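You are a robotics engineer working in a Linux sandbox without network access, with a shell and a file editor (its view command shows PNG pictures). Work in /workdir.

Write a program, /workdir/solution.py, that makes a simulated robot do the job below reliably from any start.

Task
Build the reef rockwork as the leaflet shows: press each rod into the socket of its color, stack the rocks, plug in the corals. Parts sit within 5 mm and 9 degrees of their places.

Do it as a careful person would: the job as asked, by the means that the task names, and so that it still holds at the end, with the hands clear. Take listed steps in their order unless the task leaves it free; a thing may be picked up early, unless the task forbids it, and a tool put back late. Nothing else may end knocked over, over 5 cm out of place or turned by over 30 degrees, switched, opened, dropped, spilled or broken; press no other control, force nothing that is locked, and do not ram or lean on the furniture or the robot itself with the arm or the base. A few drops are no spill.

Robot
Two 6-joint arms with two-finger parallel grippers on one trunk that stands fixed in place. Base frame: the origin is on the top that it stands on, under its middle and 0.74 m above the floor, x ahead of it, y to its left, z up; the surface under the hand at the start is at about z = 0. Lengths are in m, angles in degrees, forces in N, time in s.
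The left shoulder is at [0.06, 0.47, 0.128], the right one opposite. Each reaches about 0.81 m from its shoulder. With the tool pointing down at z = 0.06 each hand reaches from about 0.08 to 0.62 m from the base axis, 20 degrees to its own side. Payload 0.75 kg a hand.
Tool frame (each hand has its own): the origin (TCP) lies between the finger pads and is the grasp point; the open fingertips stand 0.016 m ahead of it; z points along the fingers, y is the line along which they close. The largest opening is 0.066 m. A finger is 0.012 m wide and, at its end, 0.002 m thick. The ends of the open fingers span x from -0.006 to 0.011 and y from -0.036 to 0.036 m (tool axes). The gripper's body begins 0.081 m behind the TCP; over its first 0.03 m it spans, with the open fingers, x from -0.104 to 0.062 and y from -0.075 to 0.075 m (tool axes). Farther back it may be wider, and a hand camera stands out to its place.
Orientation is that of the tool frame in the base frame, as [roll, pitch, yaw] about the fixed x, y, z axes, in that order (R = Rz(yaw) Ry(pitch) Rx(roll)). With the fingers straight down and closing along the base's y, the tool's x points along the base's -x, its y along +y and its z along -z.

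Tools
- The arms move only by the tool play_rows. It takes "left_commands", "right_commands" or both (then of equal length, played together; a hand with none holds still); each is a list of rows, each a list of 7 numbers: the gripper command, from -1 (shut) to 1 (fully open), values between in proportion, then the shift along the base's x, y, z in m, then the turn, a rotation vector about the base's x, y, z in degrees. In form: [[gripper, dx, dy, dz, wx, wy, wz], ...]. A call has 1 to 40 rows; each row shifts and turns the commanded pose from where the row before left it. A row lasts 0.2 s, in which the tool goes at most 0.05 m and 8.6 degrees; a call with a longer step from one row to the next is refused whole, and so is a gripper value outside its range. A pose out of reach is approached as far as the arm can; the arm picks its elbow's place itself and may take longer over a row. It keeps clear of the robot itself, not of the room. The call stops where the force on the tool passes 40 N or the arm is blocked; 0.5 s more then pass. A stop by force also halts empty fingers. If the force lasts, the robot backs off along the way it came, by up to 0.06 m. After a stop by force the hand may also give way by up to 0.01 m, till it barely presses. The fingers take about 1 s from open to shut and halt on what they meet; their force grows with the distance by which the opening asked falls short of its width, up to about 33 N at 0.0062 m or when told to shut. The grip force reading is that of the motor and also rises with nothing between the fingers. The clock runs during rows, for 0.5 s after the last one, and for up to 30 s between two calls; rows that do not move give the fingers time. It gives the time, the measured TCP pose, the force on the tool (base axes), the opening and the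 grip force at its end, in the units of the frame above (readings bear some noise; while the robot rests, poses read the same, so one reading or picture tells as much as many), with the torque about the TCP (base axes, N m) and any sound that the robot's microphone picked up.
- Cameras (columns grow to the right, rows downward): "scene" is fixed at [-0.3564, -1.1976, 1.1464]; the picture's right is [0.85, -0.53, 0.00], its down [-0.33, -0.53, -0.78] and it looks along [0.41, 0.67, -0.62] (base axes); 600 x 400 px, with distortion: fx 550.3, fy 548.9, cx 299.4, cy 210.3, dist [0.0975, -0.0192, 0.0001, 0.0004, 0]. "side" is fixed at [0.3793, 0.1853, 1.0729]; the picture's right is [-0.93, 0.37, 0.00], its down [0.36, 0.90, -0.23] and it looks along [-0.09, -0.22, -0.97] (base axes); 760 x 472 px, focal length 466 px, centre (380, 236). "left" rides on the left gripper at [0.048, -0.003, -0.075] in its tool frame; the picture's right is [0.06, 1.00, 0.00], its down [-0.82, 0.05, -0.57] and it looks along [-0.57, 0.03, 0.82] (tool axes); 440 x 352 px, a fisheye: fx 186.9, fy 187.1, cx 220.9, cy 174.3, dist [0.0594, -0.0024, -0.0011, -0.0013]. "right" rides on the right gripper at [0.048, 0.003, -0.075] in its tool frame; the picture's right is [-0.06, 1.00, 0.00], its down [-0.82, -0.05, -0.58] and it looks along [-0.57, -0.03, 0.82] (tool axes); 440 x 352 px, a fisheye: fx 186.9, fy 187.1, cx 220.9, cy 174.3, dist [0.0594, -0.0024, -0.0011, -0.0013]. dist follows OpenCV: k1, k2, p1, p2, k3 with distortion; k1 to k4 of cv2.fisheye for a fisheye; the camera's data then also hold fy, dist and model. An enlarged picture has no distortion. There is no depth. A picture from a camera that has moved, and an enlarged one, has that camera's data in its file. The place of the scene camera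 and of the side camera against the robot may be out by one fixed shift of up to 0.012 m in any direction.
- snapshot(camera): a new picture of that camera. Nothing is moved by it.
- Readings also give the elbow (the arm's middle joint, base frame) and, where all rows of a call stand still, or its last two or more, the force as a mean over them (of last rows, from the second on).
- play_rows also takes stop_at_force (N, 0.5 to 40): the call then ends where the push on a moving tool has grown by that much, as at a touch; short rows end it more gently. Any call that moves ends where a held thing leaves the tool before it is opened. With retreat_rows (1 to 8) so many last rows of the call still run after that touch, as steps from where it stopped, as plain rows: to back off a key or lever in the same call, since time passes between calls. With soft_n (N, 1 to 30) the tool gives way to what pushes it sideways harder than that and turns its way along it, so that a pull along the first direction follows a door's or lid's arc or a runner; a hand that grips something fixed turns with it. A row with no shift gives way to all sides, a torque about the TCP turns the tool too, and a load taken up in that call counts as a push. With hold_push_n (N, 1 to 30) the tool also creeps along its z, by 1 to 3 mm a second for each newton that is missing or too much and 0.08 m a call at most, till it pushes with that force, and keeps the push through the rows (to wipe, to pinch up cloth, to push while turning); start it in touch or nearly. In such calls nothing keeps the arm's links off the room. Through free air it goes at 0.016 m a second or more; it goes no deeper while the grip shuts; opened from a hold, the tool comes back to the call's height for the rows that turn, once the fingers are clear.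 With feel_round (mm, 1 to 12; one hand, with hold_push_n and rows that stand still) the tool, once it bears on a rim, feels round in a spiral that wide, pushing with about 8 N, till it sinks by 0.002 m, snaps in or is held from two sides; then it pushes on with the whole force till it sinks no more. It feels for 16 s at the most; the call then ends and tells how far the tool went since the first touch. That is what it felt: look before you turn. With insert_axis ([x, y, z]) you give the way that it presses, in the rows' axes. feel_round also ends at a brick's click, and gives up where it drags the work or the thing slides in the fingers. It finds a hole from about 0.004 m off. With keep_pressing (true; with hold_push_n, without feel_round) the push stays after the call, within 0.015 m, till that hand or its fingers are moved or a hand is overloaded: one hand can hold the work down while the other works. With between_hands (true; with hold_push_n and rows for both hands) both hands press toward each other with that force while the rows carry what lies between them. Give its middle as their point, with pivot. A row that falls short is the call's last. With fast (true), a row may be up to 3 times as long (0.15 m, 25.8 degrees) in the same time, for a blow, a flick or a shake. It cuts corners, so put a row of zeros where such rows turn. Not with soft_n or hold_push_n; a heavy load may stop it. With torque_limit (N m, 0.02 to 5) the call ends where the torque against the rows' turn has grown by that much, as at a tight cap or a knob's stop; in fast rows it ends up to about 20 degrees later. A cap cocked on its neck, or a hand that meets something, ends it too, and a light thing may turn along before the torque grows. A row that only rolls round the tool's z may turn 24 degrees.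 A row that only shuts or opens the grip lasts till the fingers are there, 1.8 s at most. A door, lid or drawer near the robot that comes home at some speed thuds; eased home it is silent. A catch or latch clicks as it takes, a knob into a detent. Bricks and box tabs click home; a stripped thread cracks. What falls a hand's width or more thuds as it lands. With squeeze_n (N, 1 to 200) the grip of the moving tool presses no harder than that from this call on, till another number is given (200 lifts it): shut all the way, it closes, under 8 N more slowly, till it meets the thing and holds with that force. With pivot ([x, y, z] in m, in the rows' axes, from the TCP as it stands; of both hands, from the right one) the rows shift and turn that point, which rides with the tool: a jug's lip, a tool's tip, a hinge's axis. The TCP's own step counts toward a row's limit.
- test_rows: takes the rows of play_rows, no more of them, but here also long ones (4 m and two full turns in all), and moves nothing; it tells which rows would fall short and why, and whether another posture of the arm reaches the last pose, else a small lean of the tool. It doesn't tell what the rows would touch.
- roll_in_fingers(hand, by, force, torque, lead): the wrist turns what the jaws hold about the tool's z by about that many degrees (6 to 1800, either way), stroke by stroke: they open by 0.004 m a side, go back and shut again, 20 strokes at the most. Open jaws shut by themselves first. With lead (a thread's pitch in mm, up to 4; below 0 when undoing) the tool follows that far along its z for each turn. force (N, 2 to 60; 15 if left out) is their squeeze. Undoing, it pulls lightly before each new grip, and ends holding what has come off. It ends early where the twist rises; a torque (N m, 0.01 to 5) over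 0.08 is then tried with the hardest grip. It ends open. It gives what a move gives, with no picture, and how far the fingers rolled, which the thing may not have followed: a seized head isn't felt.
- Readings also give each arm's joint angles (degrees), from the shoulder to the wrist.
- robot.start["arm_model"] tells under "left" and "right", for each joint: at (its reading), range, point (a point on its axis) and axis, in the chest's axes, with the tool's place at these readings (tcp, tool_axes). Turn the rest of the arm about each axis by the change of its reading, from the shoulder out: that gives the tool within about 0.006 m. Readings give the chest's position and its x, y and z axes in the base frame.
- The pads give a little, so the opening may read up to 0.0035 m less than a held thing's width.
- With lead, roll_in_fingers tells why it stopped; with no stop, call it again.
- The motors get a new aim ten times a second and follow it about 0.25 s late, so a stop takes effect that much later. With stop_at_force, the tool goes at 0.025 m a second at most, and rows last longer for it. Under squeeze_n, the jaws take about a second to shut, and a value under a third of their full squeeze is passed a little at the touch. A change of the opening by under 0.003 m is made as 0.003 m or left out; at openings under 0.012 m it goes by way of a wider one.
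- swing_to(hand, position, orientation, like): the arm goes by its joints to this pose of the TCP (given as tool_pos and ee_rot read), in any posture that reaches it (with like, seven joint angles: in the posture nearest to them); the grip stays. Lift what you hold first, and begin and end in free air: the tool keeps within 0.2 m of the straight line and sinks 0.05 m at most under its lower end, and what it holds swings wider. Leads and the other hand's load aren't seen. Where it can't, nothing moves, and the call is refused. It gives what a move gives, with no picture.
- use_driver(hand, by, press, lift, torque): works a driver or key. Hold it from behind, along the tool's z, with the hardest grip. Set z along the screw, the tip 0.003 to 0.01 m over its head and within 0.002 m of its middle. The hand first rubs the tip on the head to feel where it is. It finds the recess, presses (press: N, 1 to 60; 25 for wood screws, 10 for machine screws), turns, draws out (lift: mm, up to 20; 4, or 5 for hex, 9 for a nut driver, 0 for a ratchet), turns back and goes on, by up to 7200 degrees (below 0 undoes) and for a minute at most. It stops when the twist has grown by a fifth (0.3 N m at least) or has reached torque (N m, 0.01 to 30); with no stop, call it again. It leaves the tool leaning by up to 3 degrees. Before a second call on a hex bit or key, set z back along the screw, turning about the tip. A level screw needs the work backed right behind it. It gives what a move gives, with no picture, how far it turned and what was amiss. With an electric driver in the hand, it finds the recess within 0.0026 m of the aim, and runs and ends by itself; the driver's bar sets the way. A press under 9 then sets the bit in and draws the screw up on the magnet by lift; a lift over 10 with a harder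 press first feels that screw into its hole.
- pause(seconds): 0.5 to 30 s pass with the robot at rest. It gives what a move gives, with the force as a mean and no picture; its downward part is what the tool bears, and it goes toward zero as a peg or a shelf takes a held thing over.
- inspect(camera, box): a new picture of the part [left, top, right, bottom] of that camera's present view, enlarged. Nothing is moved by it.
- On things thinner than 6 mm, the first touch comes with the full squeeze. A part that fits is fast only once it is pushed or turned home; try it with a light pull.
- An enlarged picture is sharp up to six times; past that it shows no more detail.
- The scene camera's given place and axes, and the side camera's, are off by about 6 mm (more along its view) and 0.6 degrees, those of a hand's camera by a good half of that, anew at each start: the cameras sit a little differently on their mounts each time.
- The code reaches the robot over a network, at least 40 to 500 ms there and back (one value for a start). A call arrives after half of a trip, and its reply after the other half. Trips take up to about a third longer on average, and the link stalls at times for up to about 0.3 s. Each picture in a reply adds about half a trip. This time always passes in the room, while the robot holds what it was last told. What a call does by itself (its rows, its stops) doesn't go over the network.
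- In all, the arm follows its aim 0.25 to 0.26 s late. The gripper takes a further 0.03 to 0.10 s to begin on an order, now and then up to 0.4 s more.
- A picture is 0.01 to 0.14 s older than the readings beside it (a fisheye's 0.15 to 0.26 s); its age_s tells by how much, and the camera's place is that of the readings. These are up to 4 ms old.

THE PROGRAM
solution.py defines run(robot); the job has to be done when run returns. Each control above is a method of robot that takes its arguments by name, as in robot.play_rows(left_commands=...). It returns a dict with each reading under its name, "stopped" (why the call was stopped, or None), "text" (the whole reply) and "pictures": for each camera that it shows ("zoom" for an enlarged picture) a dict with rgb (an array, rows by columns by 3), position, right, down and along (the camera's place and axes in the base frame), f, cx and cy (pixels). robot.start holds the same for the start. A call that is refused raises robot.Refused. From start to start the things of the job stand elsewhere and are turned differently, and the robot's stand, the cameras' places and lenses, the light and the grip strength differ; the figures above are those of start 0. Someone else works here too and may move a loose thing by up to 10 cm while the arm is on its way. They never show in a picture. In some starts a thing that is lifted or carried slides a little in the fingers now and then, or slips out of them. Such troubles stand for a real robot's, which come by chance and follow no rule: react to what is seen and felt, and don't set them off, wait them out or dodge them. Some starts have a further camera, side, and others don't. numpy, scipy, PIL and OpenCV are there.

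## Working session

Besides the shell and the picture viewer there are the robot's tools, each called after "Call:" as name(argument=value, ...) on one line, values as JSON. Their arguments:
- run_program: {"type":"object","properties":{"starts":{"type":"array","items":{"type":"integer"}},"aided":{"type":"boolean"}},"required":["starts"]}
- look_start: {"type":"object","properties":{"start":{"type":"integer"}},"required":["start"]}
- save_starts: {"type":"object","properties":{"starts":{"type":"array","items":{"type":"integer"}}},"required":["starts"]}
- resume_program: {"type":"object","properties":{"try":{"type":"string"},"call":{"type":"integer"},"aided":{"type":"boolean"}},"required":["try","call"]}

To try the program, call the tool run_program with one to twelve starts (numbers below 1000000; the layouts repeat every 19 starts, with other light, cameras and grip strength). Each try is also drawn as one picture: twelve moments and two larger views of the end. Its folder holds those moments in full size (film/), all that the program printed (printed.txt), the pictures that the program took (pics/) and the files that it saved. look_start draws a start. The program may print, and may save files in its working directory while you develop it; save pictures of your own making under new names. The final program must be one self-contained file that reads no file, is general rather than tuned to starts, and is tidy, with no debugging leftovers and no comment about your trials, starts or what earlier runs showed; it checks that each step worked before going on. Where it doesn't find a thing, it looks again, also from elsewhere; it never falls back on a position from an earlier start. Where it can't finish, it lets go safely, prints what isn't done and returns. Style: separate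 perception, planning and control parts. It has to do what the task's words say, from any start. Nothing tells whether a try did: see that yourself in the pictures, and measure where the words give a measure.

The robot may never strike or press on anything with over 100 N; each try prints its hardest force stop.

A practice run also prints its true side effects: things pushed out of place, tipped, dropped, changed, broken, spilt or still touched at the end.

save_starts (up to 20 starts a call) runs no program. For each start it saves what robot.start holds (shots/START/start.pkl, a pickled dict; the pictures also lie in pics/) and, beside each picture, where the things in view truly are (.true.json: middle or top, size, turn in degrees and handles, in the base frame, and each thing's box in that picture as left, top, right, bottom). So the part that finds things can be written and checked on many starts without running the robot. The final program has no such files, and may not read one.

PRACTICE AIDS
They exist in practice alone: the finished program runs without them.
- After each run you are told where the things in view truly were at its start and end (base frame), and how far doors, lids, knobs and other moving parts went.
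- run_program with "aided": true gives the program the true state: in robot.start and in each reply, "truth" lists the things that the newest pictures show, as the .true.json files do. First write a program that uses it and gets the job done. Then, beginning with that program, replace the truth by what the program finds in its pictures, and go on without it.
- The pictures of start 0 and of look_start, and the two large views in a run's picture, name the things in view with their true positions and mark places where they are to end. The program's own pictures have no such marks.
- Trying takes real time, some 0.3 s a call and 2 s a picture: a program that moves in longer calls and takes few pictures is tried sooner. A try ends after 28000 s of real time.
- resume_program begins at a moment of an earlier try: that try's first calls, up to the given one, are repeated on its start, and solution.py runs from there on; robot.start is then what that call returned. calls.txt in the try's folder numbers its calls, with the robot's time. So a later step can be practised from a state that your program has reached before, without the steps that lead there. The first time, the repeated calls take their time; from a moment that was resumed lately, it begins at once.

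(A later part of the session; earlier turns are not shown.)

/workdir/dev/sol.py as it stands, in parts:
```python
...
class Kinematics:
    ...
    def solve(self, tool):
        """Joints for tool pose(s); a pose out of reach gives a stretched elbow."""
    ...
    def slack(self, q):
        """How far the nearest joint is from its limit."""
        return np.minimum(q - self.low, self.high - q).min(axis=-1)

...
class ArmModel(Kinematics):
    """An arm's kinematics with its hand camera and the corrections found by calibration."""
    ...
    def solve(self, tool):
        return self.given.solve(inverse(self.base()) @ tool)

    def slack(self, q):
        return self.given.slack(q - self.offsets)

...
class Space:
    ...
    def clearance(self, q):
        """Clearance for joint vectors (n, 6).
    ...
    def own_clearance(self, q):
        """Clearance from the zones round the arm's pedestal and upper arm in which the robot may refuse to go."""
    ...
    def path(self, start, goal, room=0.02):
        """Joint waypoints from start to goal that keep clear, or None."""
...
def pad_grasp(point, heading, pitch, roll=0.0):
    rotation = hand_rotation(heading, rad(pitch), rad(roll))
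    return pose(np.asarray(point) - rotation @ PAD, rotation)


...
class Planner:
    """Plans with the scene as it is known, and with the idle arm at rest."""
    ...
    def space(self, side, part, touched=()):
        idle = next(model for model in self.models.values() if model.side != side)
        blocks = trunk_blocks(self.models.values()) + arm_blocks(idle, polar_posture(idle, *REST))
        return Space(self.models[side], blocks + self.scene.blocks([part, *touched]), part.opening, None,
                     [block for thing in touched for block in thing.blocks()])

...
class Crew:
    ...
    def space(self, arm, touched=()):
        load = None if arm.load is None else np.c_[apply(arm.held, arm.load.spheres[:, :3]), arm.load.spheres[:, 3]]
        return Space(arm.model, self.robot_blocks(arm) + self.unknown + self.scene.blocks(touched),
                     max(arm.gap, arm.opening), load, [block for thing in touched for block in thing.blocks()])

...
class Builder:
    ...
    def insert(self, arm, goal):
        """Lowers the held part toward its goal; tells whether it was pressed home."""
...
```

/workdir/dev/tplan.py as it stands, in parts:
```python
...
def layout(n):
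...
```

View /tmp/a.png

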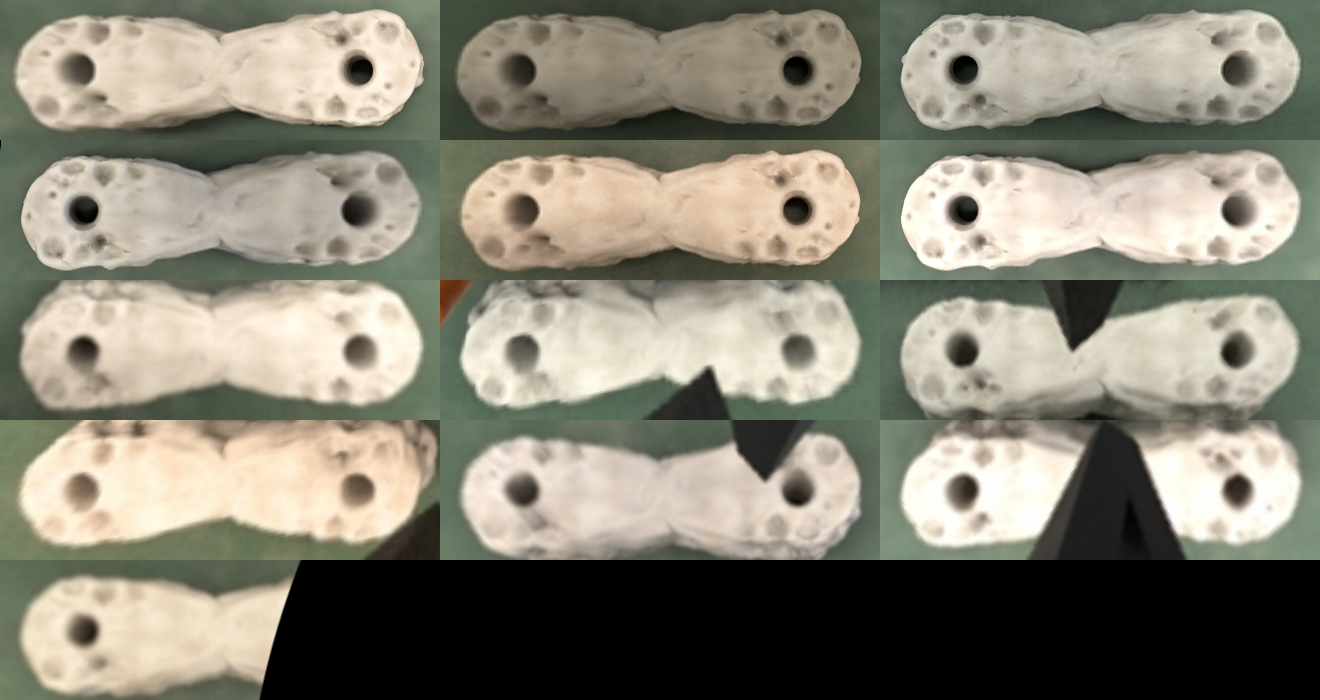

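```bash
cd /workdir/dev && cat > /tmp/s19.py <<'E'
import sys; sys.path.insert(0,'/workdir/dev')
from tplan import *
for n,name in ((2,'beige'),(3,'purple'),(14,'purple')):
    s,sc=layout(n); P=Planner(sc,[ArmModel(s,k) for k in ('left','right')],lambda *a:True)
    p=[p for p in sc.parts if name in p.name][0]; sp=P.space('right',p,[p])
    for share in (0,.1,.2,.3):
      for turn in (0,15):
        res=[]
        for heading,way,pitch,roll,tw,hz in itertools.product((0,np.pi),(-1,1),(0,15,30,45,58),(-21,-14,-7,0,7,14,21),{-turn,turn},(.55,)):
            g=pad_grasp((-way*np.cos(heading)*share*p.size[0],0,p.height*hz),heading+rad(tw),way*pitch,roll); q=sp.model.solve(p.frame@g)
            if sp.model.slack(q)>0 and sp.clearance(q)[0]>.001: res.append((round(sp.own_clearance(q)[0]*1e3+13.7),way*pitch,roll))
        res.sort(reverse=True); print(n,share,turn,res[:2],'roll<=7',[r for r in res if abs(r[2])<=7][:2],'roll 0',[r for r in res if r[2]==0][:1])
E
python3 /tmp/s19.py
```

```text
2 0 0 [(-4, 45, 21), (-5, 30, 21)] roll<=7 [(-8, 45, 7), (-9, -30, -7)] roll 0 [(-10, 45, 0)]
2 0 15 [(3, 45, 21), (1, 30, 21)] roll<=7 [(-3, 45, 7), (-3, 30, 7)] roll 0 [(-5, 58, 0)]
2 0.1 0 [(0, 45, 21), (-1, 58, 14)] roll<=7 [(-4, 45, 7), (-4, -30, -7)] roll 0 [(-5, 45, 0)]
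2 0.1 15 [(7, 45, 21), (5, 30, 21)] roll<=7 [(2, 45, 7), (2, 30, 7)] roll 0 [(0, 45, 0)]
2 0.2 0 [(5, 45, 21), (4, 30, 21)] roll<=7 [(1, 45, 7), (0, 30, 7)] roll 0 [(-1, 45, 0)]
2 0.2 15 [(12, 45, 21), (10, 30, 21)] roll<=7 [(7, 45, 7), (6, 30, 7)] roll 0 [(5, 30, 0)]
2 0.3 0 [(10, 45, 21), (9, 30, 21)] roll<=7 [(6, 58, 7), (5, 45, 7)] roll 0 [(4, 45, 0)]
2 0.3 15 [(18, 45, 21), (16, 30, 21)] roll<=7 [(12, 45, 7), (12, 30, 7)] roll 0 [(10, 45, 0)]
3 0 0 [(4, 58, 21), (4, 45, 21)] roll<=7 [(-1, 58, 7), (-4, 45, 7)] roll 0 [(-8, 58, 0)]
3 0 15 [(8, 58, 21), (7, 45, 21)] roll<=7 [(4, 58, 7), (4, 45, 7)] roll 0 [(3, 58, 0)]
3 0.1 0 [(5, 58, 21), (5, 45, 21)] roll<=7 [(2, 58, 7), (-1, 45, 7)] roll 0 [(-4, 58, 0)]
3 0.1 15 [(10, 58, 21), (9, 45, 21)] roll<=7 [(5, 58, 7), (5, 45, 7)] roll 0 [(4, 58, 0)]
3 0.2 0 [(7, 58, 21), (7, 45, 21)] roll<=7 [(5, 58, 7), (2, 45, 7)] roll 0 [(-1, 58, 0)]
3 0.2 15 [(12, 58, 21), (11, 45, 21)] roll<=7 [(7, 58, 7), (7, 45, 7)] roll 0 [(6, 58, 0)]
3 0.3 0 [(9, 58, 21), (9, 45, 21)] roll<=7 [(6, 58, 7), (5, 45, 7)] roll 0 [(3, 58, 0)]
3 0.3 15 [(15, 58, 21), (14, 45, 21)] roll<=7 [(10, 58, 7), (10, 45, 7)] roll 0 [(8, 58, 0)]
14 0 0 [(19, 58, 21), (19, 45, 21)] roll<=7 [(16, 58, 7), (13, 45, 7)] roll 0 [(10, 58, 0)]
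14 0 15 [(24, 58, 21), (23, 45, 21)] roll<=7 [(19, 58, 7), (19, 45, 7)] roll 0 [(18, 58, 0)]
14 0.1 0 [(21, 58, 21), (21, 45, 21)] roll<=7 [(18, 58, 7), (17, 45, 7)] roll 0 [(14, 58, 0)]
14 0.1 15 [(27, 58, 21), (25, 45, 21)] roll<=7 [(22, 58, 7), (21, 45, 7)] roll 0 [(20, 58, 0)]
14 0.2 0 [(24, 58, 21), (23, 45, 21)] roll<=7 [(21, 58, 7), (20, 45, 7)] roll 0 [(18, 58, 0)]
14 0.2 15 [(29, 58, 21), (28, 45, 21)] roll<=7 [(24, 58, 7), (24, 45, 7)] roll 0 [(22, 58, 0)]
14 0.3 0 [(27, 58, 21), (26, 45, 21)] roll<=7 [(23, 58, 7), (23, 45, 7)] roll 0 [(22, 58, 0)]
14 0.3 15 [(33, 58, 21), (32, 45, 21)] roll<=7 [(27, 58, 7), (27, 45, 7)] roll 0 [(25, 58, 0)]
```

```bash
cd /workdir; wc -l dev/src/*.py
```

```text
    14 dev/src/00_head.py
    71 dev/src/10_kit.py
   159 dev/src/20_geometry.py
    39 dev/src/22_block.py
   141 dev/src/25_camera.py
   350 dev/src/28_parts.py
    92 dev/src/30_view.py
   150 dev/src/35_contour.py
    90 dev/src/40_plate.py
   123 dev/src/45_search.py
   105 dev/src/47_track.py
   124 dev/src/50_space.py
    78 dev/src/55_looks.py
   186 dev/src/60_grasps.py
   197 dev/src/70_arm.py
   144 dev/src/75_crew.py
   302 dev/src/80_job.py
  2365 total
```

```bash
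cd /workdir; cat dev/src/70_arm.py dev/src/75_crew.py
```

```text
# =============================================================================
# Control: one arm
# =============================================================================

STIFFNESS = np.array([240.0, 240.0, 215.0, 65.0, 65.0, 65.0])  # of the joints, in N m per radian
TOUCH = (5.0, 5.0)
PICTURE_AGE = 0.4  # a picture lags the readings by less than this


class Trouble(Exception):
    """A step did not go as planned."""


class Arm:
    """Moves one arm in the calibrated frame and makes up for its joints' friction."""

    def __init__(self, robot, side):
        self.robot, self.side = robot, side
        self.model = ArmModel(robot.start, side)
        self.opening = FULL_GAP
        self.load = None  # the part in the fingers
        self.grasped = self.held = None  # its pose in the tool frame: as it was taken, and as last seen
        self.target = None  # the frame to which it is being carried
        self.command = tool_of(robot.start, side)
        self.sag = np.zeros(6)  # command minus reading, without the friction's share
        self._read(robot.start)
        self.sense = np.zeros(6)  # the way each joint last turned, and where it then was
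        self.mark = self.motors
        self.aimed = self.tool

    def _read(self, reply):
        self.reply = reply
        self.motors = self.model.given.solve(tool_of(reply, self.side))
        self.gap = reply[self.side + "_finger_gap"]
        self.pressing = reply[self.side + "_ft_force"][2]

    @property
    def joints(self):
        return self.motors + self.model.offsets

    @property
    def tool(self):
        return self.model.forward(self.joints)

    @property
    def load_frame(self):
        return self.tool @ self.held

    @property
    def friction(self):
        """By how much each joint trails its command."""
        stretch = norm(self.model.links(self.motors)[1][:2] - self.model.shoulder[:2])
        return rad([0.27, 0.2 + 0.7 * stretch, 0.41, 0.12, 0.1, 0.22])

    def _rows(self, commands):
        """The rows that lead through commanded poses."""
        grip = float(np.clip(2 * self.opening / FULL_GAP - 1, -1.0, 1.0))
        steps = [difference(before, after) for before, after in zip([self.command, *commands], commands)]
        return {self.side + "_commands": [[grip, *step[:3].tolist(), *np.degrees(step[3:]).tolist()] for step in steps]}

    def _play(self, commands, still):
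        """Sends commanded poses; tells why the robot stopped, if it did."""
        commands = list(commands) + [commands[-1]] * still
        for first in range(0, len(commands), 40):
            batch = commands[first:first + 40]
            self._read(self.robot.play_rows(**self._rows(batch)))
            self.command = batch[-1]
            if self.reply["stopped"]:
                self.command = tool_of(self.reply, self.side)
                return self.reply["stopped"]
            if re.search(rf"out of reach.*\b{len(batch)} \(", self.reply["text"]):
                self.command = self.model.given.forward(self.motors + self.sag + self.sense * self.friction)
                return "out of reach"
        return None

    def _aim(self, aims, step):
        """Commands joint vectors, with as many rows between them as keep the steps short."""
        given = self.model.given
        rows = [given.solve(self.command)]
        for aim in np.clip(aims, given.stops[0] + rad(0.7), given.stops[1] - rad(0.7)):
            for count in itertools.count(1):
                piece = np.linspace(rows[-1], aim, count + 1)
                tools = given.forward(piece)
                steps = np.array([difference(a, b) for a, b in zip(tools, tools[1:])])
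                if norm(steps[:, :3]).max() <= step and norm(steps[:, 3:]).max() <= rad(7.5):
                    break
            rows += list(piece[1:])
        return self._play(given.forward(np.array(rows[1:])), 1)

    def accepts(self, q):
        """Whether the robot would take the arm to a posture, and a little farther down and toward its base."""
        given, aim = self.model.given, q - self.model.offsets + self.sag
        tools = given.forward(np.linspace(given.solve(self.command), aim, 16)[1:])
        beyond = shifted(tools[-1], -0.003 * np.array([np.cos(q[0]), np.sin(q[0]), 1.0]))
        text = self.robot.test_rows(**self._rows([*tools, beyond]))["text"]
        return not re.search(rf"fall short.*\b{len(tools) + 1} \(", text)

    def follow(self, route, step=0.03, free=True):
        """Passes through joint waypoints; `free` says that nothing is touched on the way."""
        friction, before, aims = self.friction, self.motors, []
        for waypoint in np.asarray(route) - self.model.offsets:
            moves = np.abs(waypoint - self.mark) > rad(0.15)
            self.sense = np.where(moves, np.sign(waypoint - self.mark), self.sense)
            self.mark = np.where(moves, waypoint, self.mark)
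            aims.append(waypoint + self.sag + self.sense * friction)
        stopped = self._aim(aims, step)
        self.aimed = self.model.forward(route[-1])
        if free and stopped and (stopped != "out of reach" or norm(self.tool[:3, 3] - self.aimed[:3, 3]) > 0.015):
            raise Trouble(f"the {self.side} arm was stopped: {stopped}")
        if free and not stopped:
            self.sag += np.where(np.abs(self.motors - before) > rad(3), 0.8, 0.4) * (waypoint - self.motors)
        return stopped

    def line(self, target, step=0.02, free=True):
        """Moves the tool straight to a pose."""
        whole = difference(self.aimed, target)
        count = int(max(norm(whole[:3]) / step, norm(whole[3:]) / rad(6))) + 1
        route = self.model.solve(np.array([nudged(self.aimed, whole * k / count) for k in range(1, count + 1)]))
        if np.abs(np.diff(np.vstack([self.joints, route]), axis=0)).max() > rad(45):
            raise Trouble(f"the {self.side} arm cannot go straight there")
        return self.follow(route, step + 0.012, free)

    def settle(self, target, point=np.zeros(3), within=0.001, tries=3):
        """Brings a point of the tool frame exactly over its place, ready to go straight down.

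        The joints stick and slip, so each correction backs them off and brings them in again,
        the way they will turn on the way down.
        """
        goal = self.model.solve(target) - self.model.offsets
        down = np.linalg.solve(self.model.jacobian(goal), np.r_[-0.01 * UP, 0, 0, 0])
        self.line(target)
        for attempt in range(tries):
            miss = apply(self.tool, point) - apply(target, point)
            sense = np.where(np.abs(down) > rad(0.15), np.sign(down), self.sense)
            if norm(miss * (1, 1, 0.5)) < within and np.all(sense == self.sense):
                break
            self.sense, self.mark = sense, goal
            aim, back = goal + self.sag + sense * self.friction, sense * (2 * self.friction + rad(0.5)) + 0.5 * down
            if self._aim([aim - share * back for share in (1.0, 1.0, 0.67, 0.33, 0.0)], 0.04):
                break
            self.sag += max(0.35, 0.7 - 0.1 * attempt) * (goal - self.motors)

    def push(self, target, point, force):
        """Aims at a pose and adds what bends the soft joints into a downward force at a point of the tool."""
        q = self.model.solve(target)
        wrench = np.r_[-force * UP, np.cross(target[:3, :3] @ point, -force * UP)]
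        self.aimed, self.mark = target, q - self.model.offsets
        self.sense = np.clip((self.mark - self.motors) / rad(0.15), -1.0, 1.0)
        bend = self.model.jacobian(q).T @ wrench / STIFFNESS
        return self._aim([self.mark + self.sag + self.sense * self.friction + bend], 0.008)

    def bear_down(self, target, point, forces, firm=np.inf, stride=0.0, past=0.004):
        """Lowers a point of the tool to its place at the target, or so far past it, pressing harder where it sticks.

        Under the height `firm` it uses up to the second of the two forces, not the first, and long strides.
        Tells whether something snapped, or took the whole force near the target.
        """
        def height():
            return apply(self.tool, point)[2] - apply(target, point)[2]

        force, home = 0.0, False
        while height() > -past and not home:
            before = height()
            lead = max(min(0.003, before + past + 0.001), min(before, stride) if before < firm and not force else 0.0)
            stopped = self.push(shifted(target, (before - lead) * UP), point, force)
            home = "snap" in str(self.reply.get("heard"))
            limit, stuck = forces[int(height() < firm)], before - height() < 0.0008
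            if stopped or stuck and (self.pressing >= limit or force > limit + 8):
                home = home or height() < 0.003
                break
            if before - height() > 0.003:
                force = max(force - 5.0, 0.0)
            elif stuck:
                force += np.clip(limit + 1 - self.pressing, 2.0, 5.0)
        self.push(self.tool, point, 0.0)
        return home

    def set_fingers(self, opening):
        """Opens or shuts the fingers and waits for them."""
        travel, self.opening = abs(opening - self.gap), opening
        if travel > 0.002:
            self._play([self.command], 1 + int(travel / 0.015))

    def wait(self):
        self._play([self.command], 4)

    def picture(self, points=None, margin=10.0):
        """The hand camera's whole picture, or an enlarged one of the region that holds the points."""
        time.sleep(PICTURE_AGE)
        if points is None:
            return self.robot.snapshot(camera=self.side)["pictures"][self.side]
        lens = self.model.lens
        pixels = np.clip(lens.project(apply(inverse(self.model.camera(self.motors)), points)), 0, lens.size)
        half = np.clip(np.ptp(pixels, axis=0).max() / 2 + margin, 30, 150)
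        middle = np.clip((pixels.min(axis=0) + pixels.max(axis=0)) / 2, half, lens.size - half)
        box = [int(value) for value in np.r_[middle - half, middle + half]]
        return self.robot.inspect(camera=self.side, box=box)["pictures"]["zoom"]
# =============================================================================
# Control: both arms in the scene, and their looks
# =============================================================================

UNSURVEYED = [Block(pose((0.3, 0.0, 0.0)), (1.0, 1.0, 0.115)), Block(pose((0.75, 0.0, 0.0)), (0.3, 1.0, 0.24))]


class Crew:
    """Moves the arms through free space, one at a time, and takes pictures with them."""

    def __init__(self, robot, scene):
        self.scene = scene
        self.arms = {side: Arm(robot, side) for side in ("left", "right")}
        self.models = [arm.model for arm in self.arms.values()]
        self.unknown = UNSURVEYED
        self.generator = np.random.default_rng(0)

    def other(self, arm):
        return next(each for each in self.arms.values() if each is not arm)

    def accepts(self, side, q):
        return self.arms[side].accepts(q)

    def robot_blocks(self, arm):
        return trunk_blocks(self.models) + arm_blocks(self.other(arm).model, self.other(arm).joints)

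    def space(self, arm, touched=()):
        load = None if arm.load is None else np.c_[apply(arm.held, arm.load.spheres[:, :3]), arm.load.spheres[:, 3]]
        return Space(arm.model, self.robot_blocks(arm) + self.unknown + self.scene.blocks(touched),
                     max(arm.gap, arm.opening), load, [block for thing in touched for block in thing.blocks()])

    def travel(self, arm, goal):
        route = self.space(arm).path(arm.joints, goal)
        if route is None:
            raise Trouble(f"the {arm.side} arm has no free way")
        arm.follow(route[1:], step=0.04)

    def rest(self, arm):
        posture = polar_posture(arm.model, *REST)
        if np.abs(arm.joints - posture).max() > rad(8):
            self.travel(arm, posture)

    def take_turn(self, side):
        """Gives the table to one arm."""
        self.rest(self.other(self.arms[side]))
        return self.arms[side]

    def look(self, arm, points=None, margin=10.0):
        load = None if arm.load is None else apply(arm.held, arm.load.cloud)
        return View(arm.picture(points, margin), arm.model, arm.gap, self.robot_blocks(arm), load)

    def look_at_load(self, arm):
        return View(arm.picture(apply(arm.load_frame, arm.load.cloud), 25), arm.model, arm.gap)

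    def look_round(self, arm, points, subject, near=None, above=0.0, margin=None, slope=55):
        """Views of points on the subject's things from different sides; enlarged ones if a margin is given."""
        load = None if arm.load is None else apply(arm.held, arm.load.cloud)
        postures = viewpoints(self.space(arm), points, self.scene.blocks(subject) + self.robot_blocks(arm),
                              arm.model.clear_pixels(arm.model.lens, arm.gap, load),
                              arm.joints if near is None else near, self.generator, above, rad(slope))
        if not len(postures):
            raise Trouble(f"the {arm.side} arm cannot get a view of the {subject[0].name}")
        views = []
        for posture in postures:
            self.travel(arm, posture)
            views.append(self.look(arm) if margin is None else self.look(arm, points, margin))
        return views

    def survey(self, vary=0.0):
        """Views of the whole table from high above; `vary` takes them from other places."""
        views = []
        for side in self.arms:
            arm = self.take_turn(side)
            for stand in SURVEY:
                posture = polar_posture(arm.model, *(stand + vary * self.generator.uniform(-1, 1, 4) * (15, 0.04, 0, 8)))
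                if arm.model.slack(posture) > 0 and self.space(arm).path(arm.joints, posture) is not None:
                    self.travel(arm, posture)
                    views.append(self.look(arm))
        return views

    def view_rings(self, arm, plate, postures):
        """Enlarged views of the plate's rings, and where this arm last saw the plate."""
        views = []
        for posture in postures:
            self.travel(arm, posture)
            views.append(self.look(arm, apply(plate, SOCKETS), 28))
            rings = find_rings(self.look(arm)) if find_rings(views[-1]) is None else None
            if rings is not None:
                plate = plate_through(rings)
                views[-1] = self.look(arm, rings, 20)
        return views, plate

    def prepare(self):
        """Calibrates both arms against the plate and finds where everything is."""
        for arm in self.arms.values():
            arm.set_fingers(FULL_GAP)
            self.rest(arm)
        for attempt in range(4):
            views = self.survey(vary=min(attempt, 1))
            if self.calibrate(views):
                break
        else:
            raise Trouble("the plate's rings were not seen well enough")
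        for attempt in range(3):
            self.find_missing(views)
            if attempt == 2 or len(self.scene.known()) == len(self.scene.things):
                break
            views = views + self.survey(vary=1.0)
        self.unknown = UNSURVEYED[1:] if self.scene.leaflet.frame is None else []

    def calibrate(self, survey):
        """Looks at the plate's rings from many postures; tells whether that has calibrated the arms."""
        for model in self.models:
            model.cast = colour_cast([view for view in survey if view.model is model])
        seen = [(view.model, rings) for view in survey for rings in [find_rings(view)] if rings is not None]
        if not seen:
            return False
        views = []
        for side in self.arms:
            arm = self.take_turn(side)
            plate = plate_through(np.median([rings for model, rings in seen if model is arm.model] or [seen[-1][1]], axis=0))
            found, plate = self.view_rings(arm, plate, calibration_postures(self.space(arm), plate, 10, self.generator))
            views += found
        for view in views:
            rings = find_rings(view) if view.model is not arm.model else None
            if rings is not None:
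                again = self.view_rings(self.take_turn(view.model.side), plate_through(rings), [view.motors + view.model.offsets])[0]
                self.scene.plate.frame = calibrate_on_views(self.models, views + again, survey, plate)
                break
        for arm in self.arms.values():
            if self.scene.plate.frame is None:
                arm.model.errors = np.zeros_like(arm.model.errors)
            arm.aimed = arm.tool
        return self.scene.plate.frame is not None

    def find_missing(self, views):
        for thing in self.scene.things:
            if thing.frame is None and all(thing is not arm.load for arm in self.arms.values()):
                fit = locate(thing, views, self.scene)
                in_place = self.scene.ready(thing) and fit_placed(thing, views, self.scene, self.scene.goal(thing))
                if in_place and (fit is None or in_place.agreement > fit.agreement - 0.1):
                    fit = in_place
                if fit is not None and fit.agreement > 0.3:
                    thing.frame = fit.frame
```

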